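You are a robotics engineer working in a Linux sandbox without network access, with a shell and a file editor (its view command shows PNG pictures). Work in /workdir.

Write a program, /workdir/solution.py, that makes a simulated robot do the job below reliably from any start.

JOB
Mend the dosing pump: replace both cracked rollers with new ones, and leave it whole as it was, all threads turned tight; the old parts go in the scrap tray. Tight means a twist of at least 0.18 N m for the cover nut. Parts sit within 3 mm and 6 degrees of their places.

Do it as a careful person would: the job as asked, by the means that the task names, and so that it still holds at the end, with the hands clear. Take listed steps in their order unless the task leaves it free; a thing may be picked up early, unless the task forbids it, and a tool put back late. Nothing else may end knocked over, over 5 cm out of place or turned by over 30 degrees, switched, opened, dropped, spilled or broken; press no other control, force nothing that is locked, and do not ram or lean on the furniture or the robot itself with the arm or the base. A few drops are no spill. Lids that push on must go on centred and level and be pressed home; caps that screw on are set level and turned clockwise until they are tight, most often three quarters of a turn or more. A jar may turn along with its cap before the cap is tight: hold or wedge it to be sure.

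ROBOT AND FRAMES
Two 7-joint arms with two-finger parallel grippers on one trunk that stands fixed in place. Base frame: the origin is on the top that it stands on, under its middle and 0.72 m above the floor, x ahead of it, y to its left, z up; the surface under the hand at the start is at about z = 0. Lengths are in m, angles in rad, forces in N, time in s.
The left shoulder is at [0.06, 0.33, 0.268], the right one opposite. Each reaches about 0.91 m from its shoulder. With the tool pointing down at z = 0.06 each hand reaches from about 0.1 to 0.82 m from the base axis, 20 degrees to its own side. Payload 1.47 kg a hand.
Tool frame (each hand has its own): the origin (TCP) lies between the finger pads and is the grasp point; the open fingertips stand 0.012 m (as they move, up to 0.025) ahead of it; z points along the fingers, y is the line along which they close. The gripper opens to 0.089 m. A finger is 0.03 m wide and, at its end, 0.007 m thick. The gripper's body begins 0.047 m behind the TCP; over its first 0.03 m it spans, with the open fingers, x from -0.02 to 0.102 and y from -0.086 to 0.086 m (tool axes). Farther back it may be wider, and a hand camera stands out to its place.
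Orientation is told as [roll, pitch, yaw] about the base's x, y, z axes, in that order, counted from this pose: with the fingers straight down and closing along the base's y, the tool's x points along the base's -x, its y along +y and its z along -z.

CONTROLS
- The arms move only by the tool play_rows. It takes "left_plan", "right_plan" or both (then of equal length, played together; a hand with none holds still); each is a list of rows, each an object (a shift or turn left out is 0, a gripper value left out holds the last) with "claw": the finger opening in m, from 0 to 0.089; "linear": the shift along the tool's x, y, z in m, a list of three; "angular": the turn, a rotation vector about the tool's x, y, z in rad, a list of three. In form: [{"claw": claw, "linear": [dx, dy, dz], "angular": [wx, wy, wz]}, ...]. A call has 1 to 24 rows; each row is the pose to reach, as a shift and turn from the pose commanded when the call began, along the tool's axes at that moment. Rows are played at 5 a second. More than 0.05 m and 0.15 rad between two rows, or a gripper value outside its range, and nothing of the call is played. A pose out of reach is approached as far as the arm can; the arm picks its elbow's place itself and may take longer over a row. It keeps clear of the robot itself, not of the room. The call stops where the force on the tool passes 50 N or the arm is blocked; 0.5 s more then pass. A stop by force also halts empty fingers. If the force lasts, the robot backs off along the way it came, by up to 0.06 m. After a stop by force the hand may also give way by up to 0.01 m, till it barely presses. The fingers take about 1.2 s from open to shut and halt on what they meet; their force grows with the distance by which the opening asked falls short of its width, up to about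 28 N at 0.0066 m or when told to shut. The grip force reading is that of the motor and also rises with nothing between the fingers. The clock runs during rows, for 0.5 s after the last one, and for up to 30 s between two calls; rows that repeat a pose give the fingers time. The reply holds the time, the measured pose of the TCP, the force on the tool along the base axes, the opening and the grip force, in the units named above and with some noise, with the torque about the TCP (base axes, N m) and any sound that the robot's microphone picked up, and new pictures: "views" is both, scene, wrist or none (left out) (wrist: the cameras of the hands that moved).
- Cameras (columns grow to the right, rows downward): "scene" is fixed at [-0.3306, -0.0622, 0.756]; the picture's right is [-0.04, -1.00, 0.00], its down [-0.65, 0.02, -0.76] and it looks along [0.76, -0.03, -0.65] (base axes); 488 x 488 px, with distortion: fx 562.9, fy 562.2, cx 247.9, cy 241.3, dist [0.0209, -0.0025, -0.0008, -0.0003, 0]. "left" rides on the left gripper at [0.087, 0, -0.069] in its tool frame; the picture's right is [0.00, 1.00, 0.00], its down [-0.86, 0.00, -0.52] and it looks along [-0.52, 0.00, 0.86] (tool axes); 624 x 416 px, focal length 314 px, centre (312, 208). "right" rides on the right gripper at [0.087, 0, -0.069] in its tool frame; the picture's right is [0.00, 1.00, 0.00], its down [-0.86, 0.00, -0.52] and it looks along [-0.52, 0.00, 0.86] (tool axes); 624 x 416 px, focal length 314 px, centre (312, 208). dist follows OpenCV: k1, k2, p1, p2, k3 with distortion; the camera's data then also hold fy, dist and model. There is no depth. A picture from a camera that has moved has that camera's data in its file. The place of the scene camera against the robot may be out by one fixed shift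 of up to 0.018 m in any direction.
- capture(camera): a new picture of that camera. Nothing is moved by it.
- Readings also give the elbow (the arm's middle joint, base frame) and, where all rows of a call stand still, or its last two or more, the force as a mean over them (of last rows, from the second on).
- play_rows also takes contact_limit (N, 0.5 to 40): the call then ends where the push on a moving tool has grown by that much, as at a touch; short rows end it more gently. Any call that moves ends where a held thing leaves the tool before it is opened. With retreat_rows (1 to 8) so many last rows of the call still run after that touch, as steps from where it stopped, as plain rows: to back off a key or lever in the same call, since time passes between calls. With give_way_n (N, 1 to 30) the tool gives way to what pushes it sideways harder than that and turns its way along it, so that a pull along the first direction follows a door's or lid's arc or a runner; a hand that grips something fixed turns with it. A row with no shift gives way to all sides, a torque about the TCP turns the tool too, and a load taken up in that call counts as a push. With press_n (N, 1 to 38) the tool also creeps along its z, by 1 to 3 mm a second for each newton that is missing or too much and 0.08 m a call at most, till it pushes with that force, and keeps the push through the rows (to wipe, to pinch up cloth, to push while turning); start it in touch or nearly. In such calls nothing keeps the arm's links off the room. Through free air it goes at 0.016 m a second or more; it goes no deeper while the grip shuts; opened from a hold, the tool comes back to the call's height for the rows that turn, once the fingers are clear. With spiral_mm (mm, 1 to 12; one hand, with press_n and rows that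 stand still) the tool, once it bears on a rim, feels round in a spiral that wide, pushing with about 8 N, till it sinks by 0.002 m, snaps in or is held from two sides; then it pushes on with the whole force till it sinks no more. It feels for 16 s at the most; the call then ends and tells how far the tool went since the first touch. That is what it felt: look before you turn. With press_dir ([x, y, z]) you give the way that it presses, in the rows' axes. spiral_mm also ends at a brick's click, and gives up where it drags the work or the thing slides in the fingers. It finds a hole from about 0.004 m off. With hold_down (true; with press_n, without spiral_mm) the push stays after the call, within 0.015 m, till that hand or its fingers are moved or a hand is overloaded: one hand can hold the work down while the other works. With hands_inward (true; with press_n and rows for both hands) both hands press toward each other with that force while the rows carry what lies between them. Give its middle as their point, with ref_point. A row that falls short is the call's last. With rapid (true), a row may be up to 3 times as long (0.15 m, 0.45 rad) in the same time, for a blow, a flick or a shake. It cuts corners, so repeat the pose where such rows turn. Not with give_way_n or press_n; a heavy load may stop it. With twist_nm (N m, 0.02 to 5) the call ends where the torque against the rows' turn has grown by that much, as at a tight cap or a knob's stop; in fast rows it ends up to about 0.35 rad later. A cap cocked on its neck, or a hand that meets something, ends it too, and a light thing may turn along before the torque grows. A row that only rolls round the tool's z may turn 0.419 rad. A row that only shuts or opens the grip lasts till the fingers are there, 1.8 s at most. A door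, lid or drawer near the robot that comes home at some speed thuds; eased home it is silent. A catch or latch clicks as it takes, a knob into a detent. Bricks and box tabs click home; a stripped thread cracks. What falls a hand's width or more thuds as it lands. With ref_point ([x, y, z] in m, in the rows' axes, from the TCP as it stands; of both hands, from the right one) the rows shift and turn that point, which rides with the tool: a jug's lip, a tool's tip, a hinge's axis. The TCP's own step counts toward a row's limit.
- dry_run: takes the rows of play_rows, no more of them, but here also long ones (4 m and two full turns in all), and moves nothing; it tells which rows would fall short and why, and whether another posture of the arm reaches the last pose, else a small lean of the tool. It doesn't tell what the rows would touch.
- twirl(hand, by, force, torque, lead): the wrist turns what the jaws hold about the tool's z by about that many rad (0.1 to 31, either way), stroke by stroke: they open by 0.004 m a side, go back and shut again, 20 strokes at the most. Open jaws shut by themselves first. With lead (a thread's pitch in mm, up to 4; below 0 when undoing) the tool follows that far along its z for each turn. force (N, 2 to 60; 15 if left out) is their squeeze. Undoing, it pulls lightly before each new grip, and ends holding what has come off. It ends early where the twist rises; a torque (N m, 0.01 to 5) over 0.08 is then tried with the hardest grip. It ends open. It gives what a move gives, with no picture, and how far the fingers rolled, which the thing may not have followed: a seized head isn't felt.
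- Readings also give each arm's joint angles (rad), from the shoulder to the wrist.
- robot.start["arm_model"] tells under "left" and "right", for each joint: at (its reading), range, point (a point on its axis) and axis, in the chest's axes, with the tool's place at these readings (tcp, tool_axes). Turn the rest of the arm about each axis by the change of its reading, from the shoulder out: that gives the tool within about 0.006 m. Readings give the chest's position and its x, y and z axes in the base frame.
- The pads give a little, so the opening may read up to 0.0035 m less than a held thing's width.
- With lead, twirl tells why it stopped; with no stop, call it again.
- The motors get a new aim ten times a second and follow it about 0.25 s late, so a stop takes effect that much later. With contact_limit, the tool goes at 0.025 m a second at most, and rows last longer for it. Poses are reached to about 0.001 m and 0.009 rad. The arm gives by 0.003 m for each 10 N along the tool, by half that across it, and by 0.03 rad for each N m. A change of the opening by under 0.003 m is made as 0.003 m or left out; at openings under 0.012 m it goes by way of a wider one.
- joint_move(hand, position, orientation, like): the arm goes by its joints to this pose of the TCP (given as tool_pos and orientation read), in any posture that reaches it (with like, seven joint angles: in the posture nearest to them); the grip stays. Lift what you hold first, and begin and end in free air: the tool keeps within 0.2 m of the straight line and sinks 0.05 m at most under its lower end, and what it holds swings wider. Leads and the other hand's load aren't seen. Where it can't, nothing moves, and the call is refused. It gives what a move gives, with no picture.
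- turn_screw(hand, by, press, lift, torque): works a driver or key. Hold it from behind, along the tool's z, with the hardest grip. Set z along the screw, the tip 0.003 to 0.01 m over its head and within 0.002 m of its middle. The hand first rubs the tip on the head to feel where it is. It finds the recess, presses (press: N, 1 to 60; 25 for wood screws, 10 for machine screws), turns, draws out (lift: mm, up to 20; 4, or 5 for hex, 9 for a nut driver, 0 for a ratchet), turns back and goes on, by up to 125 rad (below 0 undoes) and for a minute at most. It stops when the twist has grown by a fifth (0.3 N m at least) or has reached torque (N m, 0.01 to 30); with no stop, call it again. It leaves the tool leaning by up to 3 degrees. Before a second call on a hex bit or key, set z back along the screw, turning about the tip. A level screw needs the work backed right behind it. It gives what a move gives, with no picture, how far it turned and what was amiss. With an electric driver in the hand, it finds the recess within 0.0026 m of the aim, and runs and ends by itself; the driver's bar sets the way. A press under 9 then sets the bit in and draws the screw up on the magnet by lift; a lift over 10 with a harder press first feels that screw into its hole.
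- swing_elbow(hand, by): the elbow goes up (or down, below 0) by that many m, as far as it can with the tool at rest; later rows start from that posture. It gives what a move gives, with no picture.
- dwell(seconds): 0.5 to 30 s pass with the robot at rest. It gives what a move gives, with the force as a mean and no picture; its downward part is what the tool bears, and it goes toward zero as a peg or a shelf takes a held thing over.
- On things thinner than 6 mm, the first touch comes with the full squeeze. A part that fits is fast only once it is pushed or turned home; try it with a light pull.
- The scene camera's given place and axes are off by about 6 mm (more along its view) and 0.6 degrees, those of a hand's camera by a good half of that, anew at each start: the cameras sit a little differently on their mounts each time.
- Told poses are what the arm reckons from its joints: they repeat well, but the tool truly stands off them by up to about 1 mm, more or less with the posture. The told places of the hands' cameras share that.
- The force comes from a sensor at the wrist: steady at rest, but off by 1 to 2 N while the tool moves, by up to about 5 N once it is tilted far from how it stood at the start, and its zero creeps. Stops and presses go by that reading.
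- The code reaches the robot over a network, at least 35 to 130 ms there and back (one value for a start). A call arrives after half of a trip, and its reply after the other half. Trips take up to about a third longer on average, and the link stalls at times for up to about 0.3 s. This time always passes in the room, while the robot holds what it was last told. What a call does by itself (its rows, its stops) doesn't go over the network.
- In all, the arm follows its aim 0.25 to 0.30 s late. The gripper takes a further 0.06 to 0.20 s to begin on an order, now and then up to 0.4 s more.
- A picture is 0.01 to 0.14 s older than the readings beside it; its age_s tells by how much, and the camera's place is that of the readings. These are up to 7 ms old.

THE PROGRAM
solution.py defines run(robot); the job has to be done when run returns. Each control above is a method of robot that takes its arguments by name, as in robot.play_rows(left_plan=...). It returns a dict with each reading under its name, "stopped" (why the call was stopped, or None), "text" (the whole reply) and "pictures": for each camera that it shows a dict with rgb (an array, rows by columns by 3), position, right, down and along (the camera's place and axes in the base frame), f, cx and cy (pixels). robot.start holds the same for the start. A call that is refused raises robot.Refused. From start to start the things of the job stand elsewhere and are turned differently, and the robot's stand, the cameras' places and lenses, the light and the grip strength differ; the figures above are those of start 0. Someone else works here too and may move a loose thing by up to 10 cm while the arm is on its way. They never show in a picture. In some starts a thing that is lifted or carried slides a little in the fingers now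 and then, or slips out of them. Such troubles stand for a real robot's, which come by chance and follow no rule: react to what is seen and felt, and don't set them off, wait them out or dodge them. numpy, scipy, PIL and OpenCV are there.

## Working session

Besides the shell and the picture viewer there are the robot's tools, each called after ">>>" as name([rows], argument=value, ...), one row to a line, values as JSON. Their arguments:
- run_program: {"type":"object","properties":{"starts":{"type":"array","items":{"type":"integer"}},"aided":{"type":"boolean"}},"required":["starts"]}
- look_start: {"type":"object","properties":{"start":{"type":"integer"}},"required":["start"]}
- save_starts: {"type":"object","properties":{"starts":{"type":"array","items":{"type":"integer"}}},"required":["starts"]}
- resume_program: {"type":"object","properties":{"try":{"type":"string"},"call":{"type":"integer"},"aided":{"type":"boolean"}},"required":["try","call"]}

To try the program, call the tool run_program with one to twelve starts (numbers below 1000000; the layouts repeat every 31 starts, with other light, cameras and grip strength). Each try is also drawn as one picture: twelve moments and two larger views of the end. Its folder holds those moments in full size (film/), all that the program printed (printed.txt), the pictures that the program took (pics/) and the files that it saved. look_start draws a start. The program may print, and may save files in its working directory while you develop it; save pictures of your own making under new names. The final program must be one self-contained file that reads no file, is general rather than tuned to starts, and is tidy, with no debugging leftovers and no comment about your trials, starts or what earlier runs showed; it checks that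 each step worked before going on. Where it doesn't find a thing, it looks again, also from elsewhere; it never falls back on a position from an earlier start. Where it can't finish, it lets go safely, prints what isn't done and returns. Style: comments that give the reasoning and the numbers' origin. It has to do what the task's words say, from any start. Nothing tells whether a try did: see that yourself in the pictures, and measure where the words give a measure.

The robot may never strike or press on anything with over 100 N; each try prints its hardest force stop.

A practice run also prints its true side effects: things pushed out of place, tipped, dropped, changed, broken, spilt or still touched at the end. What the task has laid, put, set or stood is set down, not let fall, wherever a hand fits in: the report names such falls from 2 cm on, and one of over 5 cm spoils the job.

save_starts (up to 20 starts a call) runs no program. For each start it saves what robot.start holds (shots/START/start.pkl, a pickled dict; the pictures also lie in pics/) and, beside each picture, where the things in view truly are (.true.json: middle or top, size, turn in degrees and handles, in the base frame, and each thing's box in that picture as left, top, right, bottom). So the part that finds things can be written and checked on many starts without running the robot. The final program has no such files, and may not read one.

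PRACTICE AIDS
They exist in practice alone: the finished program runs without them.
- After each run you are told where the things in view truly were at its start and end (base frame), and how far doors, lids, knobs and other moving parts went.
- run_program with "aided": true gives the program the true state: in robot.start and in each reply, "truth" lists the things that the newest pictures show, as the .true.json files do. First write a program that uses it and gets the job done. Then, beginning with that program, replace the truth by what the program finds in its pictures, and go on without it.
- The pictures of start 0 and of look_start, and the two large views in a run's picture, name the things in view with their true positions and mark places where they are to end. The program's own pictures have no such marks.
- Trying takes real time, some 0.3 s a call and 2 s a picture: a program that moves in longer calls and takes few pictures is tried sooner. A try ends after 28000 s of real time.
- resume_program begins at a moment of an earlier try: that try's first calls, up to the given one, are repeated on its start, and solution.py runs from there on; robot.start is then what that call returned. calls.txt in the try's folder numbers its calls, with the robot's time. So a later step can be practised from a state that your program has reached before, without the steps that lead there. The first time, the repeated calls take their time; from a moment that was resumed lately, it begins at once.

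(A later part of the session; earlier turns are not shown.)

```bash
cd /workdir; cat dev/vision.py dev/parts.py
```

```text
# ---------------------------------------------------------------- pictures

def turned(yaw):
    c, s = np.cos(yaw), np.sin(yaw)
    return np.array([[c, -s, 0], [s, c, 0], [0, 0, 1.0]])


def circle(radius, z, n=36):
    a = np.arange(n) * 2 * np.pi / n
    return np.column_stack([radius * np.cos(a), radius * np.sin(a), np.full(n, z)])


def cylinder(radius, height, bevel=0.001):
    """Rim points of an upright cylinder whose top centre is the origin."""
    return np.vstack([circle(radius - bevel, 0), circle(radius, -bevel), circle(radius, -height)])


def block(half_x, half_y, height, bevel=0.001):
    """Corner points of a block whose top centre is the origin."""
    signs = [(1, 1), (1, -1), (-1, -1), (-1, 1)]
    layers = [(bevel, bevel, 0.0)] + [(a, b, z) for z in (-bevel, -height) for a, b in ((bevel, 0), (0, bevel))]
    return np.array([[sx * (half_x - a), sy * (half_y - b), z] for a, b, z in layers for sx, sy in signs])


def disc(radius):
    return cv2.getStructuringElement(cv2.MORPH_ELLIPSE, (2 * radius + 1,) * 2)


def blurred(image, sigma):
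    return cv2.GaussianBlur(image, (0, 0), sigma)


# Edges are sought in differences of channels: blur moves no edge in these.
TINTS = {"dark": (-1 / 3, -1 / 3, -1 / 3), "white": (1 / 3, 1 / 3, 1 / 3), "red": (1, -0.5, -0.5),
         "green": (-0.25, 1, -0.25), "blue": (-0.5, -0.5, 1), "brown": (0, 1, -1)}


def white_balance(picture):
    """Channel gains that take the cast out: what is bright here (bench, card, robot) is grey or white."""
    rgb = np.asarray(picture["rgb"], np.float32)[::4, ::4, :3].reshape(-1, 3)
    rgb = rgb[rgb.max(1) < 250] + 1
    bright = rgb[rgb.min(1) > np.percentile(rgb.min(1), 55)]
    return (1 / np.median(bright / bright.mean(1, keepdims=True), axis=0)).astype(np.float32)


class View:
    """A picture of the hand's camera. `mount` (shift and turn, camera axes) corrects the told camera pose."""

    def __init__(self, picture, gains, mount, fingers=()):
        self.rgb = np.asarray(picture["rgb"], np.float32)[..., :3] * gains
        self.told_place = np.array(picture["position"], float)
        self.told_axes = Rot.from_matrix(np.column_stack([picture[k] for k in ("right", "down", "along")])).as_matrix()
        self.focal = float(picture["f"])
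        self.centre = np.array([picture["cx"], picture["cy"]], float)
        self.set_mount(mount)
        self.open = ~self.covered(fingers, 4)

    def set_mount(self, mount):
        self.place = self.told_place + self.told_axes @ mount[:3]
        self.axes = self.told_axes @ Rot.from_rotvec(mount[3:]).as_matrix()

    def project(self, points):
        local = (np.asarray(points, float) - self.place) @ self.axes
        return local[..., :2] / np.maximum(local[..., 2:], 0.01) * self.focal + self.centre

    def on_plane(self, pixel, z):
        """Where the rays through these pixels meet the level plane at height z."""
        flat = (np.asarray(pixel, float) - self.centre) / self.focal
        ray = np.concatenate([flat, np.ones_like(flat[..., :1])], -1) @ self.axes.T
        return self.place + ray * (z - self.place[2]) / np.minimum(ray[..., 2:], -1e-3)

    def inside(self, pixel, border=2):
        rows, columns = self.rgb.shape[:2]
        return ((pixel >= border) & (pixel <= np.array([columns, rows]) - 1 - border)).all(-1)

    def covered(self, bodies, margin):
        """The mask of the pixels that these convex bodies (arrays of points) cover."""
        mask = np.zeros(self.rgb.shape[:2], np.uint8)
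        for points in bodies:
            hull = cv2.convexHull(self.project(points).round().astype(np.int32))
            cv2.fillConvexPoly(mask, hull, 1)
            cv2.polylines(mask, [hull], True, 1, 2 * margin + 1)
        return mask > 0

    def sample(self, image, pixel):
        """The image's values at pixels given as an array of (rows, columns, 2); 0 outside of it."""
        return cv2.remap(image.astype(np.float32), np.clip(pixel, -1e4, 1e4).astype(np.float32), None, cv2.INTER_LINEAR)

    def at_points(self, image, points):
        return self.sample(image, self.project(np.reshape(points, (1, -1, 3))))[0]

    def tint(self, name):
        """How much of a colour each pixel has or, for "not green" and the like, lacks."""
        return self.rgb @ np.array(TINTS[name.split()[-1]], np.float32) * (-1 if name.startswith("not ") else 1)

    def mask(self, colour):
        """The pixels of a colour, by ratios of channels, so that the exposure does not matter.

        Blue to green is 2 on the handle and 1.2 on the mat; red to green is 3.4 on cap and tray
        and 1.6 on an old roller; a nut has half the blue of the mat or bench round it.
        """
        r, g, b = np.moveaxis(blurred(self.rgb, 0.8) + 3, -1, 0)
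        if colour in ("dark", "black"):
            filled = np.clip(np.where(self.open, b, np.median(b[self.open])), 0, 255).astype(np.uint8)
            small = cv2.resize(filled, None, fx=0.125, fy=0.125, interpolation=cv2.INTER_AREA)
            around = cv2.resize(cv2.medianBlur(small, 21), b.shape[::-1])
            grey = np.maximum(np.abs(b - r), np.abs(g - r)) < 0.15 * b + 6
            return grey & (b < (0.8 if colour == "dark" else 0.5) * around)
        return {"blue": (b > 1.6 * g) & (b > 2.2 * r),
                "red": (r > 2 * g) & (r > 2 * b),
                "green": (g > 1.5 * r) & (g > 1.25 * b),
                "brown": (r > 1.25 * g) & (r < 2.4 * g) & (g > 1.2 * b),
                "mat": (b > 1.22 * r) & (b < 2.2 * r) & (b > 1.08 * g) & (g > r),
                "white": (b < 1.2 * r) & (r < 1.2 * b) & (g < 1.15 * r) & (r < 1.15 * g)}[colour]

    def bare_bench(self):
        """The pixels that look like bare mat or top, and those of them that surely are: they border on the mat.

        Shadows change by under 3 % a pixel, edges by more. A white card is half again as bright as the top.
        """
        light = blurred(self.tint("white"), 1.3) + 10
        smooth = self.open & (cv2.dilate(np.hypot(*np.gradient(np.log(light))), disc(1)) < 0.03)
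        mat = cv2.morphologyEx((self.mask("mat") & smooth).astype(np.uint8), cv2.MORPH_OPEN, disc(3)) > 0
        grey = self.mask("white") & smooth & (light < 255)
        border = grey & (cv2.dilate(mat.astype(np.uint8), disc(14)) > 0)
        if not border.any():
            return mat | grey, mat
        grey &= light < 1.25 * np.median(light[border])
        labels = cv2.connectedComponents(grey.astype(np.uint8), connectivity=4)[1]
        touch = np.bincount(labels[border & grey], minlength=labels.max() + 1)
        return mat | grey, mat | (grey & (touch[labels] > 30))

    def blobs(self, mask, least):
        """Pixel lists (column, row) of the mask's connected patches, largest first."""
        _, labels, stats, _ = cv2.connectedComponentsWithStats((mask & self.open).astype(np.uint8))
        order = [k for k in 1 + np.argsort(-stats[1:, 4]) if stats[k, 4] >= least]
        return [np.argwhere(labels == k)[:, ::-1].astype(float) for k in order[:25]]


OUTLINE_POINTS = 80


def outline_edges(view, shape, place, axes, tint, reach):
    """Looks for the edge of a convex shape up to `reach` pixels from where it should be.

    Returns the outline's points (in the shape's frame), the pixels found for them, the outward
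    normals, and how many of the outline's points were in sight.
    """
    pixel = view.project(place + shape @ axes.T)
    hull = cv2.convexHull(pixel.astype(np.float32), returnPoints=False)[:, 0]
    corners = pixel[hull]
    sides = np.roll(corners, -1, 0) - corners
    lengths = np.linalg.norm(sides, axis=1) + 1e-9
    ends = np.cumsum(lengths)
    along = (np.arange(OUTLINE_POINTS) + 0.5) * ends[-1] / OUTLINE_POINTS
    side = np.searchsorted(ends, along)
    share = ((along - ends[side] + lengths[side]) / lengths[side])[:, None]
    points = shape[hull[side]] * (1 - share) + shape[np.roll(hull, -1)[side]] * share
    normals = sides[side][:, ::-1] * [1, -1] / lengths[side, None]
    start = view.project(place + points @ axes.T)
    normals *= np.sign(((start - corners.mean(0)) * normals).sum(1))[:, None]
    steps = np.arange(-reach - 1.5, reach + 1.51, 0.5)
    profile = view.sample(blurred(view.tint(tint), 0.7), start[:, None] + steps[None, :, None] * normals[:, None])
    fall = profile[:, :-4] - profile[:, 4:]
    steps = steps[2:-2]
    # Of two edges on a line the nearer one wins unless the other is far stronger.
    best = np.clip(np.argmax(fall * np.exp(-0.5 * (steps / reach) ** 2), axis=1), 1, len(steps) - 2)
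    a, b, c = (fall[np.arange(len(best)), best + k] for k in (-1, 0, 1))
    offset = steps[best] + 0.5 * np.clip(0.5 * (a - c) / np.minimum(a - 2 * b + c, -1e-3), -1, 1)
    in_sight = view.inside(start, reach + 2) & (view.sample(view.open, start[None])[0] > 0.5)
    good = in_sight & (b > max(4.0, 0.2 * np.percentile(b, 70)))
    return points[good], (start + offset[:, None] * normals)[good], normals[good], in_sight.sum()


def edge_misses(view, edges, place, axes):
    points, pixel, normals, _ = edges
    return ((view.project(place + points @ axes.T) - pixel) * normals).sum(1)


# ---------------------------------------------------------------- the parts and how they are found

TIP = 0.025  # how far the nearly shut fingertips stand ahead of the TCP
MAT = 0.003  # the mat's thickness


class Kind:
    """A kind of thing. Its place is the centre of its top, its heading that of its length.

    half: half length and width of what is seen and gripped (one number: a radius); height: of that;
    hold: the TCP's height over the top in a grip; base: half length, half width and height of a
    body under it; holes: their places along its length, and radii. The sizes are those of this pump model, in m.
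    """

    def __init__(self, colour, half, height, hold=0.0, base=None, holes=()):
        self.colour, self.height, self.hold, self.base = colour, height, hold, base
        self.round = np.isscalar(half)
        self.half = np.broadcast_to(half, 2).astype(float)
        self.width = 2 * self.half[1]
        self.tall = height + (base[2] if base else 0)
        self.radius = half if self.round else float(np.hypot(*(base or half)[:2]))
        self.shape = cylinder(half, height) if self.round else block(*half, height)
        self.outlines = [(self.shape, colour)]
        if holes:  # a white side has the grey of the bench, a green one lies in shadow; top and holes always stand out
            self.outlines = [(circle(half, 0) if self.round else block(*half, 0, 0), colour)]
            self.outlines += [(circle(radius, 0) + [along, 0, 0], "not " + colour) for along, radius in holes]


# Each hold leaves the fingertips 1 to 3 mm over what lies under the part or, for a roller, beside it.
NUT = Kind("dark", 0.013, 0.018, hold=0.010)
COVER = Kind("blue", (0.0275, 0.006), 0.016, hold=0.012, base=(0.063, 0.074, 0.058))
CAP = Kind("red", 0.009, 0.013, hold=0.014)
BAR = Kind("green", (0.030, 0.010), 0.010, hold=0.0165, holes=[(-0.0205, 0.0031), (0, 0.0046), (0.0205, 0.0031)])
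OLD_ROLLER = Kind("brown", 0.009, 0.024, hold=0.0125)
NEW_ROLLER = Kind("white", 0.009, 0.024, hold=0.0125, holes=[(0, 0.0038)])
TRAY = Kind("red", (0.075, 0.060), 0.030)


class Sighting:
    """Where a thing was seen; share is the part of its outline that lay on an edge of the picture."""

    def __init__(self, top, yaw, share):
        self.top, self.yaw, self.share = top, yaw, share


def settle(view, kind, top, yaw, reaches=(7, 4, 3)):
    """Slides and turns the model at its height until its outlines lie on the picture's edges."""
    start = x = np.array([top[0], top[1], yaw] + [0.0] * len(kind.outlines))
    # Weak pulls fix what the edges leave free. Each outline may be a little fat or thin all round.
    pulls = np.array([30, 30, 1e3 if kind.round else 1] + [2] * len(kind.outlines))
    for reach in reaches:
        edges = [outline_edges(view, shape, at(x, top[2]), turned(x[2]), tint, reach) for shape, tint in kind.outlines]

        def misses(x):
            return np.concatenate([edge_misses(view, found, at(x, top[2]), turned(x[2])) + fat
                                   for found, fat in zip(edges, x[3:])])

        x = least_squares(lambda x: np.concatenate([misses(x), (x - start) * pulls]), x, loss="soft_l1",
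                          f_scale=reach / 6, x_scale=[1e-3, 1e-3, 1e-2] + [1] * len(edges)).x
    in_sight = sum(max(found[3], 0.5 * OUTLINE_POINTS) for found in edges)
    return Sighting(at(x, top[2]), x[2], (np.abs(misses(x)) < 1.0).sum() / in_sight)


def floor_under(view, kind, place):
    """The height of what a thing stands on, by the colour round its foot: the blue mat or the bench."""
    ring = at(place, 0) + circle(kind.radius + 0.008, 0)
    mat, grey = (view.at_points(view.mask(colour), ring).sum() for colour in ("mat", "white"))
    return MAT if mat > 0.5 * grey else 0.0


def ring_places(view):
    """Where a white ring of a roller's size, with a dark bore and darker round it, lies at a roller's height."""
    top = NEW_ROLLER.tall + MAT / 2
    steps = np.arange(-0.33, 0.33, 0.001)
    middle = view.on_plane(view.centre - [0, 60], top)
    grid = np.dstack(np.meshgrid(middle[0] + steps, middle[1] + steps, [top]))
    pixel = view.project(grid)
    light = np.log(blurred(view.sample(view.tint("white"), pixel), 0.8) + 10)
    around = lambda radius: np.sort([np.roll(light, tuple(np.round(p[:2]).astype(int)), (0, 1)) for p in circle(radius, 0, 12)], axis=0)
    ring, outside = around(6.3), around(13)
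    score = np.minimum(0.5 * (ring[1] - blurred(light, 1.0)), ring[4] - outside[8])
    score[view.sample(view.open & view.mask("white"), pixel) < 0.5] = 0
    peaks = (score > 0.04) & (score == cv2.dilate(score, np.ones((15, 15), np.uint8))) & view.inside(pixel, 6)
    return grid[peaks][np.argsort(-score[peaks])][:8]


def sightings(view, kind, floor=None):
    """All things of a kind that stand on the bench in this picture; floor is the height under them, if it is known."""
    guesses = []
    if kind is NEW_ROLLER:
        guesses = [(place, 0.0) for place in ring_places(view)]
    else:
        top = kind.tall + MAT / 2
        # On the mat a nut's top may shine; on the brighter bench its shadow is dark as well.
        colours = ("dark", "black") if kind is NUT else (kind.colour,)
        for pixels in (blob for colour in colours for blob in view.blobs(view.mask(colour), 25)):
            flat = view.on_plane(pixels, top - kind.height / 2)[:, :2]
            box = cv2.boxPoints(cv2.minAreaRect((flat * 1000).astype(np.float32))) / 1000
            length = max(box[1] - box[0], box[2] - box[1], key=np.linalg.norm)
            place, yaw = at(box.mean(0), top), np.arctan2(length[1], length[0])
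            area = cv2.contourArea(cv2.convexHull(view.project(place + kind.shape @ turned(yaw).T).astype(np.float32)))
            if 0.5 * area < len(pixels) < 1.5 * area:
                guesses.append((place, yaw))
    found = []
    for place, yaw in guesses:
        # A pixel covers more ground from afar; the search must not jump to the next edge of a small thing.
        pixels_across = kind.width * view.focal / np.linalg.norm(place - view.place)
        reaches = np.clip(pixels_across * np.array([0.12, 0.07, 0.04]), 2, 10)
        top = view.on_plane(view.project(place), kind.tall + (floor_under(view, kind, place) if floor is None else floor))
        seen = settle(view, kind, top, yaw, reaches)
        if seen.share > (0.8 if kind is NEW_ROLLER else 0.55):  # bolts and print make 0.75 of a roller's outline
            found.append(seen)
    return found
```

```bash
cd /workdir; cat dev/bench.py
```

```text
# ---------------------------------------------------------------- the pump

class Pump:
    """The pump's frame: its origin lies between the studs, u runs along them and v toward the closed end."""

    STUD, ROTOR, PIN = 0.062, 0.010, 0.0205  # the studs' u, the rotor's v, the roller pins' u
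    # The fixed pieces as (u, v, half length, half width, top): housing, feet, hose tails, tube with its wall, rotor.
    PIECES = [(0, 0, 0.077, 0.074, 0.051), (0, 0, 0.100, 0.012, 0.012), (0, -0.083, 0.058, 0.010, 0.032),
              (0, 0.002, 0.046, 0.055, 0.075), (0, ROTOR, 0.024, 0.004, 0.096),
              (-STUD, 0, 0.006, 0.006, 0.121), (STUD, 0, 0.006, 0.006, 0.121)]

    def __init__(self, place, yaw):
        self.place, self.yaw = np.array(place[:2], float), float(yaw)

    def point(self, u, v, z):
        return at(self.place + u * unit(self.yaw) + v * unit(self.yaw + np.pi / 2), z)

    def local(self, p):
        return (np.asarray(p)[..., :2] - self.place) @ turned(self.yaw)[:2, :2]

    def marks(self):
        """What shows best on the closed pump, as (kind, top, heading): the two nuts and the cover's handle."""
        return [(NUT, self.point(-self.STUD, 0, 0.127), 0.0), (NUT, self.point(self.STUD, 0, 0.127), 0.0),
                (COVER, self.point(0, 0, 0.125), self.yaw + np.pi / 2)]

    def facing(self, views):
        """Above 0 if the frame is the right way round: the black wall bends at +v, the white tube block lies at -v."""
        wall = [(0.044 * np.cos(a), self.ROTOR + 0.044 * np.sin(a), 0.0615) for a in np.linspace(0.6, np.pi - 0.6, 15)]
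        tube_block = [(u, -0.0455, 0.075) for u in np.linspace(-0.034, 0.034, 15)]
        score = 0.0
        for view in views:
            light = np.log(view.tint("white") + 10)
            for points, sign in ((wall, -1), (tube_block, 1)):
                sides = [np.array([self.point(u, way * v, z) for u, v, z in points]) for way in (1, -1)]
                if all(view.inside(view.project(side)).all() for side in sides):
                    # Glare on the cover only brightens, so the darker part of the line tells.
                    here, opposite = (np.percentile(view.at_points(light, side), 30) for side in sides)
                    score += sign * (here - opposite)
        return score


def fit_pump(views, pump, mount, mount_play, reaches):
    """Fits the pump's frame, and the camera's mount within `mount_play` times its usual error, to the marks' outlines.

    Seen from opposite sides, an error of the mount shifts the pump in opposite ways; so the two can be told apart.
    Returns the pump, the mount and the least share of a mark's outline that was found.
    """
    x = np.concatenate([pump.place, [pump.yaw], mount, [0.0, 0.0]])
    spread = mount_play * np.array([0.003] * 3 + [0.006] * 3)
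    for reach in reaches:
        edges = []
        for view in views:
            view.set_mount(x[3:9])
            edges.append([outline_edges(view, kind.shape, top, turned(yaw), kind.colour, reach)
                          for kind, top, yaw in Pump(x, x[2]).marks()])

        def by_mark(x):
            for view in views:
                view.set_mount(x[3:9])
            return [np.concatenate([edge_misses(view, found[k], top, turned(yaw)) for view, found in zip(views, edges)])
                    + x[9 + (kind is COVER)] for k, (kind, top, yaw) in enumerate(Pump(x, x[2]).marks())]

        x = least_squares(lambda x: np.concatenate(by_mark(x) + [2 * (x[3:9] - mount) / spread, x[9:]]), x, loss="soft_l1",
                          f_scale=reach / 6, x_scale=[1e-3, 1e-3, 1e-2, *spread / 3, 1, 1]).x
    share = min((np.abs(misses) < 1.5).sum() for misses in by_mark(x)) / (OUTLINE_POINTS * len(views))
    return Pump(x, x[2]), x[3:9], share


def spot_pump(view):
    """The closed pump, roughly and perhaps the wrong way round: a blue handle with a black nut on either side."""
    for pixels in view.blobs(view.mask("blue"), 60)[:3]:
        flat = view.on_plane(pixels, 0.117)[:, :2]
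        spreads, ways = np.linalg.eigh(np.cov(flat.T))
        if not 0.04 < np.sqrt(12 * spreads[1]) < 0.08:  # the length of a strip with that spread
            continue
        light = blurred(view.rgb[..., 2], 3)
        guesses = [Pump(flat.mean(0), np.arctan2(ways[1, 0], ways[0, 0]) + d) for d in np.linspace(-0.4, 0.4, 17)]
        guess = min(guesses, key=lambda p: view.at_points(light, [p.point(u, 0, 0.12) for u in (-p.STUD, p.STUD)]).sum())
        pump, _, share = fit_pump([view], guess, np.zeros(6), 0.3, (7, 4, 3))
        if share > 0.45:
            return pump
    return None


# ---------------------------------------------------------------- what is in the way

def finger_rings(opening, side):
    """Cross-sections of a finger in the tool frame, from its tip up to the gripper's body, as the hand's camera shows them."""
    levels = [(TIP, 0.015, 0.008), (0.008, 0.015, 0.012), (-0.008, 0.016, 0.018), (-0.025, 0.018, 0.026), (-0.047, 0.02, 0.048)]
    return [np.array([[x, side * (opening / 2 + y), z] for x in (-half, 0, half) for y in (0, thick)]) for z, half, thick in levels]


def finger_bodies(opening):
    """The fingers as convex pieces, in the tool frame."""
    return [np.vstack(rings[k:k + 2]) for rings in (finger_rings(opening, side) for side in (-1, 1)) for k in range(4)]


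def hand_points(opening, load=None):
    """Points on the outside of the hand, and of the kind of part that it holds, in the tool frame."""
    body = [[x, y, -0.047] for x in (-0.025, 0, 0.025) for y in np.linspace(-0.07, 0.07, 9)]
    camera = [[x, y, z] for x, z in [(0.045, -0.05), (0.06, -0.052), (0.075, -0.055), (0.09, -0.055), (0.102, -0.056), (0.115, -0.08)]
              for y in (-0.022, -0.008, 0.008, 0.022)]
    points = finger_rings(opening, -1) + finger_rings(opening, 1) + [body, camera, circle(0.05, -0.12, 12), circle(0.06, -0.2, 12)]
    if load:
        half = load.base or load.half
        points.append([[x * half[0], y * half[1], load.hold + load.tall] for x in np.linspace(-1, 1, 5) for y in np.linspace(-1, 1, 5)])
    return np.vstack(points)


class Solid:
    """An upright block with rounded corners that reaches from the bench up to `top`."""

    def __init__(self, top, yaw, half, rounding=0.0):
        self.top, self.yaw, self.half, self.rounding = np.array(top, float), yaw, np.array(half[:2], float), rounding

    def beside(self, points):
        """Level distance of points from its sides; below 0 inside."""
        out = np.abs((points[..., :2] - self.top[:2]) @ turned(self.yaw)[:2, :2]) - self.half + self.rounding
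        return np.linalg.norm(np.maximum(out, 0), axis=-1) + np.minimum(out.max(-1), 0) - self.rounding

    def distance(self, points):
        beside, above = self.beside(points), points[..., 2] - self.top[2]
        return np.hypot(np.maximum(beside, 0), np.maximum(above, 0)) + np.minimum(np.maximum(beside, above), 0)

    def corners(self):
        return self.top + block(*self.half, self.top[2], 0) @ turned(self.yaw).T


class BenchMap:
    """The bench round the robot in 5 mm cells: where it was seen bare, and where something unknown stands."""

    CELL, LOW, HIGH = 0.005, np.array([-0.2, -0.7]), np.array([0.9, 0.8])

    def __init__(self, views, solids, pump):
        xs, ys = (np.arange(low, high, self.CELL) for low, high in zip(self.LOW, self.HIGH))
        self.cells = np.dstack(np.meshgrid(xs, ys, [0.0]))
        seen, plain, bare = np.zeros((3,) + self.cells.shape[:2], bool)
        for view in views:
            pixel = view.project(self.cells)
            sight = view.open & ~view.covered([solid.corners() for solid in solids], 5)
            valid = view.inside(pixel, 5) & (view.sample(sight, pixel) > 0.9)
            valid &= np.linalg.norm(self.cells - view.place, axis=2) < 0.7
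            seen |= valid
            for cells, pixels in zip((plain, bare), view.bare_bench()):
                cells |= valid & (view.sample(pixels, pixel) > 0.9)
        # Thin lines, as the mat's edge, and specks are no obstacle.
        coarse = lambda mask, how: cv2.morphologyEx(mask.astype(np.uint8), how, disc(4)) > 0
        free, clutter = coarse(bare, cv2.MORPH_CLOSE), coarse(seen & ~plain, cv2.MORPH_OPEN)
        self.even_room, self.room, self.in_clutter = self.depth(bare), self.depth(free), self.depth(clutter)
        # Behind the pump stands the leaflet, whose blank margin looks like bench: there only the surely bare counts as free.
        doubtful = (pump.local(self.cells)[..., 1] > 0.1) & ~free
        doubtful &= np.min([solid.beside(self.cells) for solid in solids], axis=0) > 0.03
        unknown = clutter | coarse(doubtful, cv2.MORPH_OPEN)
        self.in_unknown = self.depth(unknown) - self.depth(~unknown)

    def depth(self, mask):
        return cv2.distanceTransform(mask.astype(np.uint8), cv2.DIST_L2, 5) * self.CELL

    def least_under(self, image, foot):
        """For each cell, the image's least value under a solid that stands there."""
        count = int(np.hypot(*foot.half) / self.CELL) + 1
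        steps = np.arange(-count, count + 1) * self.CELL
        return cv2.erode(image.astype(np.float32), (foot.beside(np.dstack(np.meshgrid(steps, steps))) < 0).astype(np.uint8))

    def look_up(self, image, points):
        index = np.round((np.asarray(points)[..., :2] - self.LOW) / self.CELL).astype(int)
        return image[np.clip(index[..., 1], 0, image.shape[0] - 1), np.clip(index[..., 0], 0, image.shape[1] - 1)]

    def distance(self, points):
        """Distance from unknown things, taken to rise twice as steeply as they go in (a propped card: 1.4) up to 0.28 m."""
        height = points[..., 2] - 0.02
        return np.maximum((height - 2 * self.look_up(self.in_unknown, points)) / np.sqrt(5), height - 0.26)
```

```bash
cd /workdir; sed -n 1,420p dev/flow.py
```

```text
# ---------------------------------------------------------------- the hand among the things

HOVER = 0.045  # from this far short of a grip the camera sees the part clear of the fingers
LEAD = 0.001  # the pitch of the studs' thread
THREAD = 0.006  # how far a nut screws down from where it first sits on its stud


class Part:
    """A thing of the job. `where` is "pump", "bench", "tray", "hand" or "lost"; `seat` is its place in the pump."""

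    def __init__(self, name, kind, top, yaw, where, seat=None, rise=0.0):
        self.name, self.kind, self.top, self.yaw, self.where = name, kind, np.array(top, float), yaw, where
        self.seat, self.seat_yaw = seat, yaw
        self.rise = rise  # how far it must rise from its seat to be 8 mm clear of its pin, shaft or stud
        self.turn, self.offset = 0.0, np.zeros(3)  # while it is held: its heading and its top's place in the tool frame
        self.floor = None  # the height that it stands on, known while it is where the hand put it
        self.spot = None  # the room kept for it on the bench
        self.missed = []  # places where a closer look did not show it

    def solids(self):
        kind = self.kind
        if self.where in ("hand", "lost"):
            return []
        if kind is TRAY:  # four walls, 3 mm thick
            axes, (a, b) = turned(self.yaw), kind.half
            return [Solid(self.top + axes @ [x, y, 0], self.yaw, half) for s in (-1, 1)
                    for x, y, half in ((s * (a - 0.002), 0, (0.002, b)), (0, s * (b - 0.002), (a, 0.002)))]
        solids = [Solid(self.top, self.yaw, kind.half, kind.radius if kind.round else 0)]
        return solids + ([Solid(self.top - [0, 0, kind.height], self.yaw, kind.base)] if kind.base else [])


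def grip_pose(kind, top, yaw, pitch=0.0, shift=0.0):
    """The pose (place, yaw, pitch) that grips a part `shift` off the fingers' middle; None if under 5 mm of it is held.

    The fingertips go to their usual depth, or less deep if a leaning finger's corner would touch the bench.
    """
    depth = min(TIP - kind.hold, kind.tall - 0.015 * abs(np.sin(pitch)) - 0.0015)
    if depth - shift * np.tan(pitch) < 0.005:
        return None
    return top + at(shift * unit(yaw), -depth) - TIP * tool_axes(yaw, pitch)[:, 2], yaw, pitch


def backed(pose, distance):
    place, yaw, pitch = pose
    return place - distance * tool_axes(yaw, pitch)[:, 2], yaw, pitch


class Hand:
    """The working hand with its camera, and what it knows of the things round it."""

    def __init__(self, robot):
        self.robot, self.arm, self.other = robot, Arm(robot, "left"), Arm(robot, "right")
        self.pump = self.map = self.held = None
        self.parts = []
        # The feet of both arms and the mast between them.
        self.trunk = [Solid(at(place, 0.6), 0, (r, r), r) for place, r in
                      ((self.arm.shoulder, 0.063), (self.other.shoulder, 0.063), ((0, 0), 0.05))]

    def look(self):
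        arm = self.arm
        picture = self.robot.capture(camera=arm.side)["pictures"][arm.side]
        if arm.gains is None:
            arm.gains = white_balance(picture)
        return View(picture, arm.gains, arm.mount, [arm.pos + body @ arm.axes.T for body in finger_bodies(arm.width)])

    def solids(self, skip=None):
        pump = self.pump
        fixed = [Solid(pump.point(u, v, top), pump.yaw, half) for u, v, *half, top in Pump.PIECES] if pump else []
        return fixed + [solid for part in self.parts if part is not skip for solid in part.solids()]

    def room(self, frames, opening, skip=None):
        """For each (place, axes): how far the hand and its load stay from known things, unknown things and the trunk."""
        outside = hand_points(opening, self.held and self.held.kind)
        points = np.array([place + outside @ axes.T for place, axes in frames])
        return [np.min([thing.distance(points).min(1) for thing in things] + [np.ones(len(frames))], axis=0)
                for things in (self.solids(skip), [self.map] if self.map else [], self.trunk)]

    def ranked(self, poses, opening, skip, costs):
        """The poses that touch nothing, best first: roomy, upright, easy on the wrist and well within reach."""
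        if not poses:
            return []
        arm = self.arm
        frames = [(place, tool_axes(yaw, pitch)) for place, yaw, pitch in poses]
        known, unknown, trunk = np.minimum(*(self.room([(place - back * axes[:, 2], axes) for place, axes in frames],
                                                       opening, skip) for back in (0, HOVER)))
        wrists = np.abs([arm.wrist_for(place, yaw) for place, yaw, _ in poses])
        stretch = np.array([np.linalg.norm(arm.within_reach(*pose) - pose[0]) for pose in poses])
        # The robot keeps the flange 0.2 m from the arm's own shoulder axis and 0.12 m from the other's.
        flanges = np.array([place - 0.12 * axes[:, 2] for place, axes in frames])[:, :2]
        own, foreign = (np.linalg.norm(flanges - shoulder, axis=1) for shoulder in (arm.shoulder, self.other.shoulder))
        score = (np.minimum(known, 0.015) + 0.5 * np.minimum(unknown, 0.035) + 0.3 * np.minimum(trunk, 0.025)
                 + 0.4 * np.minimum(own, 0.23) + 0.4 * np.minimum(foreign, 0.14) - stretch
                 - 0.02 * np.abs([pose[2] for pose in poses]) - 0.0005 * wrists - 0.03 * np.maximum(wrists - 2.4, 0))
        # Over its foot an arm is 15 mm thinner all round.
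        possible = (known > 0.002) & (trunk > -0.008) & (stretch < 0.012) & (own > 0.16) & (foreign > 0.11)
        return [poses[k] for k in np.argsort(np.array(costs) - score) if possible[k]]

    def routes(self, goal, opening):
        """Ways to a pose as lists of stops, up, across and down, with 2 cm of room; the shortest come first."""
        arm, (place, yaw, pitch) = self.arm, goal
        here = arm.aim
        wrists = (np.clip(arm.wrist, -WRIST_END, WRIST_END), arm.wrist_for(place, yaw))
        middle = (here + place)[:2] / 2
        # A way round leads farther from the trunk, where the hand also has room to turn.
        detours = [[]] + [[(middle + [out, 0], np.mean(wrists))] for out in (0.06, 0.13)]
        detours += [[(middle + [out, 0], wrist) for wrist in wrists] for out in (0.06, 0.15)]
        found = []
        for order, detour in enumerate(detours):
            for rise in np.arange(0, 0.25, 0.02):
                height = max(here[2], place[2]) + rise
                sinks = height > place[2] + 1e-4
                across = [(arm.within_reach(at(p, height), 0.0, 0.0), arm.bearing(p) + np.pi + wrist, 0.0)
                          for p, wrist in detour]
                across.append((arm.within_reach(at(place, height), yaw, pitch) if sinks else place, yaw, pitch))
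                # The arm lags and would cut a corner, so each is given twice.
                stops = [(arm.within_reach(at(here, height), arm.yaw, arm.pitch), None, arm.pitch)] * 2 + across
                frames = [frame for frame in arm.path(stops, 0.015, 0.15) if frame[0][2] > height - 1e-4]
                known, unknown, _ = self.room(frames, max(opening, arm.width))
                if min(known.min(), unknown.min()) > 0.02:
                    found.append((rise + 0.05 * order, stops + [across[-1], goal] * int(sinks)))
                    break
        return [stops for _, stops in sorted(found, key=lambda way: way[0])]

    def approach(self, poses, back, opening=None):
        """Goes to `back` short of the first of these poses that the arm can get to, and returns that pose."""
        self.arm.mend_posture()
        trials = 0
        for pose in poses[:30]:
            for stops in self.routes(backed(pose, back), opening or 0):
                trials += 1
                all_the_way, gets_there = self.arm.trial(stops + [pose])
                if all_the_way:
                    if self.go(stops, opening):
                        raise Failure("the %s arm was stopped on its way" % self.arm.side)
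                    return pose
                if not gets_there:
                    break
            if trials > 40:
                break
        raise NoWay("the %s arm has no way there" % self.arm.side)

    def go(self, stops, opening=None, **options):
        stopped = self.arm.follow(stops, opening, **options)
        self.check_load()
        return stopped

    def check_load(self):
        """The jaws are told to shut, so they close in when the part is gone."""
        part = self.held
        if part and self.arm.width < part.kind.width - 0.005:
            self.held, part.where, part.top, part.floor = None, "lost", at(self.arm.pos, part.kind.tall), None
            raise Failure("the %s slipped out of the fingers" % part.name)

    def lower(self, pose, force, slack=0.004):
        """Goes to the pose until something is touched; returns how far short of it the hand is."""
        for limit in (force, force + 2):  # the reading swings by 2 N in motion, so an early stop is tried once more
            stopped = self.go([pose], step=0.005, contact_limit=limit)
            short = (pose[0] - self.arm.pos) @ self.arm.axes[:, 2]
            if not stopped or short < slack:
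                break
        return short

    def back_off(self, distance, **options):
        return self.go([(self.arm.aim - distance * self.arm.aim_axes[:, 2], None, self.arm.pitch)], **options)

    def lower_round(self, part, pose):
        """Takes the open fingers down on both sides of a part."""
        if self.lower(pose, 4) > 0.004:
            self.back_off(HOVER, step=0.015)
            raise Failure("something is in the way of the fingers at the " + part.name)

    def close_on(self, part):
        width = self.arm.grip(0)
        if abs(width - part.kind.width) > 0.0035:  # the pads give by that much
            self.arm.grip(max(width, part.kind.width) + 0.012)
            self.back_off(HOVER, step=0.015)
            raise Failure("the fingers closed to %.1f mm, which is not the %s" % (width * 1000, part.name))
        self.held, part.where, part.turn = part, "hand", part.yaw - self.arm.yaw
        part.offset = self.arm.axes.T @ (part.top - self.arm.pos) * [1, 0, 1]  # the jaws centre it

    def let_go(self, where):
        part = self.held
        self.held, part.where, part.missed = None, where, []
        part.top, part.yaw = self.arm.pos + self.arm.axes @ part.offset, self.arm.yaw + part.turn
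        part.floor = MAT * (part.top[2] - part.kind.tall > MAT / 2) if where == "bench" else None
        self.arm.grip(part.kind.width + 0.013)
        self.back_off(HOVER, step=0.015)

    def park(self, arm):
        """Takes a hand far from the line of the mat, but not toward the wall, which is 0.39 m behind the pump."""
        pump = self.pump
        lane = np.array([pump.point(u, 0, 0)[:2] for u in np.arange(-0.4, 0.11, 0.05)])
        places = [arm.shoulder + reach * unit(angle) for reach in (0.26, 0.32, 0.38) for angle in np.radians(range(-45, 46, 10))]
        places.sort(key=lambda p: 9 * max(pump.local(p)[1] - 0.26, 0) - np.linalg.norm(lane - p, axis=1).min())
        # The right shoulder bulges toward the work unless it is flipped; that swing needs room behind.
        flip = arm.side == "right" and pump.local(arm.shoulder)[1] < 0.1
        for place in places[:4]:
            try:
                arm.mend_posture()
                arm.follow([(arm.within_reach(at(arm.pos, 0.43), arm.yaw, 0.0), None, 0.0),
                            (at(place, 0.43), arm.bearing(place) + np.pi + np.clip(arm.wrist, -2.2, 2.2), 0.0)], step=0.045)
                if flip:
                    arm.repose(at(place, 0.43), flipped=True)
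                if not flip or abs(arm.joints[2]) > 2:
                    return
            except (Failure, self.robot.Refused):
                continue
        print("The %s arm could not be put quite out of the way." % arm.side)

    def change_hands(self):
        self.park(self.arm)
        self.arm, self.other = self.other, self.arm
        if abs(self.arm.joints[2]) > 2:
            self.arm.repose(self.arm.pos)


# ---------------------------------------------------------------- getting to know the bench

class Surveyor(Hand):
    """Finds the things of the job, and finds them again."""

    def __init__(self, robot):
        super().__init__(robot)
        self.tray = None
        self.views, self.blocked = [], []
        self.main_arm = self.arm

    def look_down_on(self, place, height=0.36):
        """A picture from nearly straight over a place, or from as near to that as trunk and reach let the hand come."""
        arm = self.arm
        away = np.array([max(place[0], 0.23), place[1]]) - arm.shoulder
        place = at(arm.shoulder + away * max(0.28 / np.linalg.norm(away), 1), height)
        poses = [(arm.within_reach(place, yaw, 0.45), yaw, 0.45) for yaw in (0, 0.5, -0.5, 1.0, np.pi)
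                 if abs(arm.wrist_for(place, yaw)) < 3.0]
        self.approach(poses, 0, None if self.held else 0.04)
        return self.look()

    def looks(self, places, height=0.36):
        """Pictures from over those of the places that the hand can get to, one by one."""
        for place in places:
            try:
                yield self.look_down_on(place, height)
            except NoWay:
                continue

    def find_pump(self, lookouts):
        self.arm.move(at(self.arm.pos, max(self.arm.pos[2], 0.38)))
        self.views = []
        for view in self.looks(lookouts, 0.38):
            self.views.append(view)
            pump = spot_pump(view)
            facing = pump.facing(self.views) if pump else 0
            if abs(facing) > 0.3:
                self.pump = Pump(pump.place, pump.yaw + np.pi * (facing < 0))
                return
        raise Failure("the pump is not to be seen")

    def measure_pump(self):
        """Looks at the pump closely from opposite sides, which gives its place and the camera's true mount."""
        views, aside = [], at(unit(self.other.bearing(self.pump.place)), 0)
        for turns in ((1, 0.5, 1.5), (-1, -0.5, -1.5), (0, 2), (2, 0)):
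            poses = [(self.pump.point(0, 0, 0.19) + shift * aside, self.pump.yaw + turn * np.pi / 2, 0.0)
                     for shift in (0, 0.04) for turn in turns]
            try:
                self.approach([pose for pose in poses if abs(self.arm.wrist_for(*pose[:2])) < WRIST_END], 0, 0.045)
            except NoWay:
                continue
            views.append(self.look())
            if len(views) >= 2:
                pump, mount, share = fit_pump(views, self.pump, np.zeros(6), 1.0, (20, 10, 5, 3, 3))
                if share > 0.55:
                    self.pump, self.arm.mount = Pump(pump.place, pump.yaw + np.pi * (pump.facing(views) < 0)), mount
                    return
        raise Failure("the pump's place could not be measured")

    def list_parts(self):
        """The closed pump's parts, at the heights of this model."""
        pump = self.pump

        def part(name, kind, u, v, top, rise, turn=0.0):
            self.parts.append(Part(name, kind, pump.point(u, v, top), pump.yaw + turn, "pump", pump.point(u, v, top), rise))
            return self.parts[-1]

        self.nuts = [part("nut", NUT, side * Pump.STUD, 0, 0.127, 0.020) for side in (-1, 1)]
        self.cover = part("cover", COVER, 0, 0, 0.125, 0.082, np.pi / 2)
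        self.cap = part("rotor cap", CAP, 0, Pump.ROTOR, 0.101, 0.020)
        self.bar = part("rotor bar", BAR, 0, Pump.ROTOR, 0.087, 0.027)
        self.old_rollers = [part("cracked roller", OLD_ROLLER, side * Pump.PIN, Pump.ROTOR, 0.077, 0.041) for side in (-1, 1)]

    def loose(self, views, kind, skip=None):
        """Sightings on the bench, best first, that are neither a known thing, nor print, nor twice the same."""
        taken = [solid for solid in self.solids(skip) if solid.top[2] > 0.04] + self.trunk
        taken += [solid for part in self.parts if part is not skip and part.kind is kind for solid in part.solids()]
        found = []
        for seen in sorted((seen for view in views for seen in sightings(view, kind, skip and skip.floor)),
                           key=lambda seen: -seen.share):
            if (all(solid.beside(seen.top) > 0.002 for solid in taken)
                    and all(np.linalg.norm(seen.top - other.top) > max(0.015, kind.radius) for other in found)
                    and (self.map is None or self.map.look_up(self.map.in_clutter, seen.top) < 0.025)):
                found.append(seen)
        return found

    def survey(self):
        """Finds the tray and the new rollers, and maps the free bench."""
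        for view in self.views:
            view.set_mount(self.arm.mount)
        lookouts = [(0.02, -0.02), (-0.3, -0.02), (-0.12, -0.12), (0.05, 0.15), (-0.45, 0.05), (0.08, -0.17), (-0.15, 0.1),
                    (-0.35, -0.15)]
        pump_parts = self.parts
        for count, view in enumerate(self.looks([self.pump.point(u, v, 0) for u, v in lookouts])):
            self.views.append(view)
            if count == 0:
                continue
            self.map, self.parts = None, pump_parts
            trays = self.loose(self.views, TRAY)[:1]
            known = self.solids() + self.trunk + [Solid(seen.top, seen.yaw, TRAY.half) for seen in trays]
            self.map = BenchMap(self.views, known, self.pump)
            rollers = self.loose(self.views, NEW_ROLLER)[:2]
            if trays and len(rollers) == 2:
                self.tray = Part("scrap tray", TRAY, trays[0].top, trays[0].yaw, "bench")
                self.new_rollers = [Part("new roller", NEW_ROLLER, seen.top, self.pump.yaw, "bench", old.seat, old.rise)
                                    for seen, old in zip(rollers, self.old_rollers)]
                self.parts = pump_parts + [self.tray] + self.new_rollers
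                spots = self.free_spots(self.cover)
                if spots:  # the largest part has the first choice
                    self.cover.spot = Solid(at(spots[0][0], COVER.tall), spots[0][1], COVER.base)
                    return
        raise Failure("there is no room on the bench for the cover" if self.tray else
                      "the scrap tray and two new rollers were not all found")

    def free_spots(self, part):
        """Places and headings on the bare bench with room for a part and the fingers, near to the pump first."""
        kind, bench = part.kind, self.map
        kept = [other.spot for other in self.parts if other is not part and other.spot and other.where == "pump"]
        things = self.solids(part) + kept + self.blocked + [Solid(self.tray.top, self.tray.yaw, TRAY.half)]
        gaps = np.min([solid.beside(bench.cells) for solid in things] + [-bench.in_unknown], axis=0)
        trunk = np.min([solid.beside(bench.cells) for solid in self.trunk], axis=0)
        # An arm folds to 0.2 m and, lifting, stretches to 0.69 m; the bench ends 0.37 m before the pump.
        strain = np.max([np.abs(np.linalg.norm(bench.cells[..., :2] - arm.shoulder, axis=2) - 0.445)
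                         for arm in (self.arm, self.main_arm)], axis=0)
        handy = (strain < 0.215) & (trunk > 0.09) & (np.abs(self.pump.local(bench.cells)[..., 1]) < 0.26)
        way = (np.linalg.norm(bench.cells[..., :2] - self.pump.place, axis=2) + 3 * np.maximum(0.13 - trunk, 0)
               + 3 * np.maximum(strain - 0.16, 0))
        found = []
        for yaw in np.radians([0] if kind.round else range(0, 180, 15)):
            foot = Solid(np.zeros(3), yaw, kind.base or kind.half, kind.radius if kind.round else 0)
            gap, room, even_room, from_trunk = (bench.least_under(image, foot)
                                                for image in (gaps, bench.room, bench.even_room, trunk))
            cost = way + 0.25 * (even_room < 0.007) + 6 * np.maximum(0.045 - gap, 0)
            found += [(cost[row, column], bench.cells[row, column], yaw)
                      for row, column in np.argwhere(handy & (gap > 0.012) & (room > 0) & (from_trunk > 0.02))]
        spots = []
        for _, place, yaw in sorted(found, key=lambda spot: spot[0])[:3000]:
            if len(spots) < 6 and all(np.linalg.norm(place - other) > 0.03 for other, _ in spots):
                spots.append((place, yaw))
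        return spots

    def recognise(self, part, view):
        """Takes the part's place from the picture, if that shows it within the 10 cm that it may have been moved, or so."""
        near = [seen for seen in self.loose([view], part.kind, part)
                if (part.where == "lost" or np.linalg.norm(seen.top - part.top) < 0.13)
                and sum(np.linalg.norm(seen.top - place) < 0.012 for place in part.missed) < 2]
        if near:
            self.update(part, min(near, key=lambda seen: np.linalg.norm(seen.top - part.top)))
        return bool(near)

    @staticmethod
    def update(part, seen):
        if not part.kind.round:  # its ends look alike; it has turned the lesser way
            part.yaw += wrap(2 * (seen.yaw - part.yaw)) / 2
        if np.linalg.norm(seen.top - part.top) > 0.008:
            part.floor = None
        part.top, part.where = seen.top, "bench"

    def search(self, part):
        """Looks for a part from over its last place, then from all along the bench."""
        part.floor = None
        along = [self.pump.point(u, v, 0) for u, v in ((-0.15, 0), (0.05, 0), (-0.35, 0), (-0.15, -0.15), (-0.15, 0.12))]
        for places, height in (([part.top], 0.26), (along, 0.36)):
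            for view in self.looks(places, height):
                if self.recognise(part, view):
                    return
                part.where = "lost"
        raise Failure("the %s is not to be seen" % part.name)

    def find_tray(self):
        """Looks for the tray anew; what is in it has gone along."""
        tray = self.tray
        top, yaw = tray.top, tray.yaw
        self.search(tray)
        for part in self.parts:
            if part.where == "tray":
                part.top = tray.top + turned(tray.yaw - yaw) @ (part.top - top)

    def shows(self, part, top, yaw):
        """Whether a new picture shows the part within 4 mm of that place."""
        seen = settle(self.look(), part.kind, top, yaw)
        return seen.share > 0.4 and np.linalg.norm(seen.top - top) < 0.004


# ---------------------------------------------------------------- the job

class Mechanic(Surveyor):
    """The steps of the job."""

    # -------- taking and laying down

    def seat_poses(self, part, lift=0.0):
        """Grips at a part's seat. The fingers close across the rotor, where the pump has room for them."""
        if part.kind is NUT:
            yaws = self.arm.bearing(part.seat) + np.pi + np.array([0, 0.8, -0.8, 1.6, -1.6, 2.3, -2.3])
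        elif part is self.held and not part.kind.round:
            yaws = [part.seat_yaw - part.turn + turn for turn in ((0, np.pi) if part.kind is BAR else (0,))]
        else:
            yaws = sorted((part.seat_yaw, part.seat_yaw + np.pi), key=lambda yaw: abs(self.arm.wrist_for(part.seat, yaw)))
        offset = part.offset if part is self.held else [0, 0, part.kind.hold]
        return [(part.seat + [0, 0, lift] - tool_axes(yaw) @ offset, yaw, 0.0) for yaw in yaws]
```

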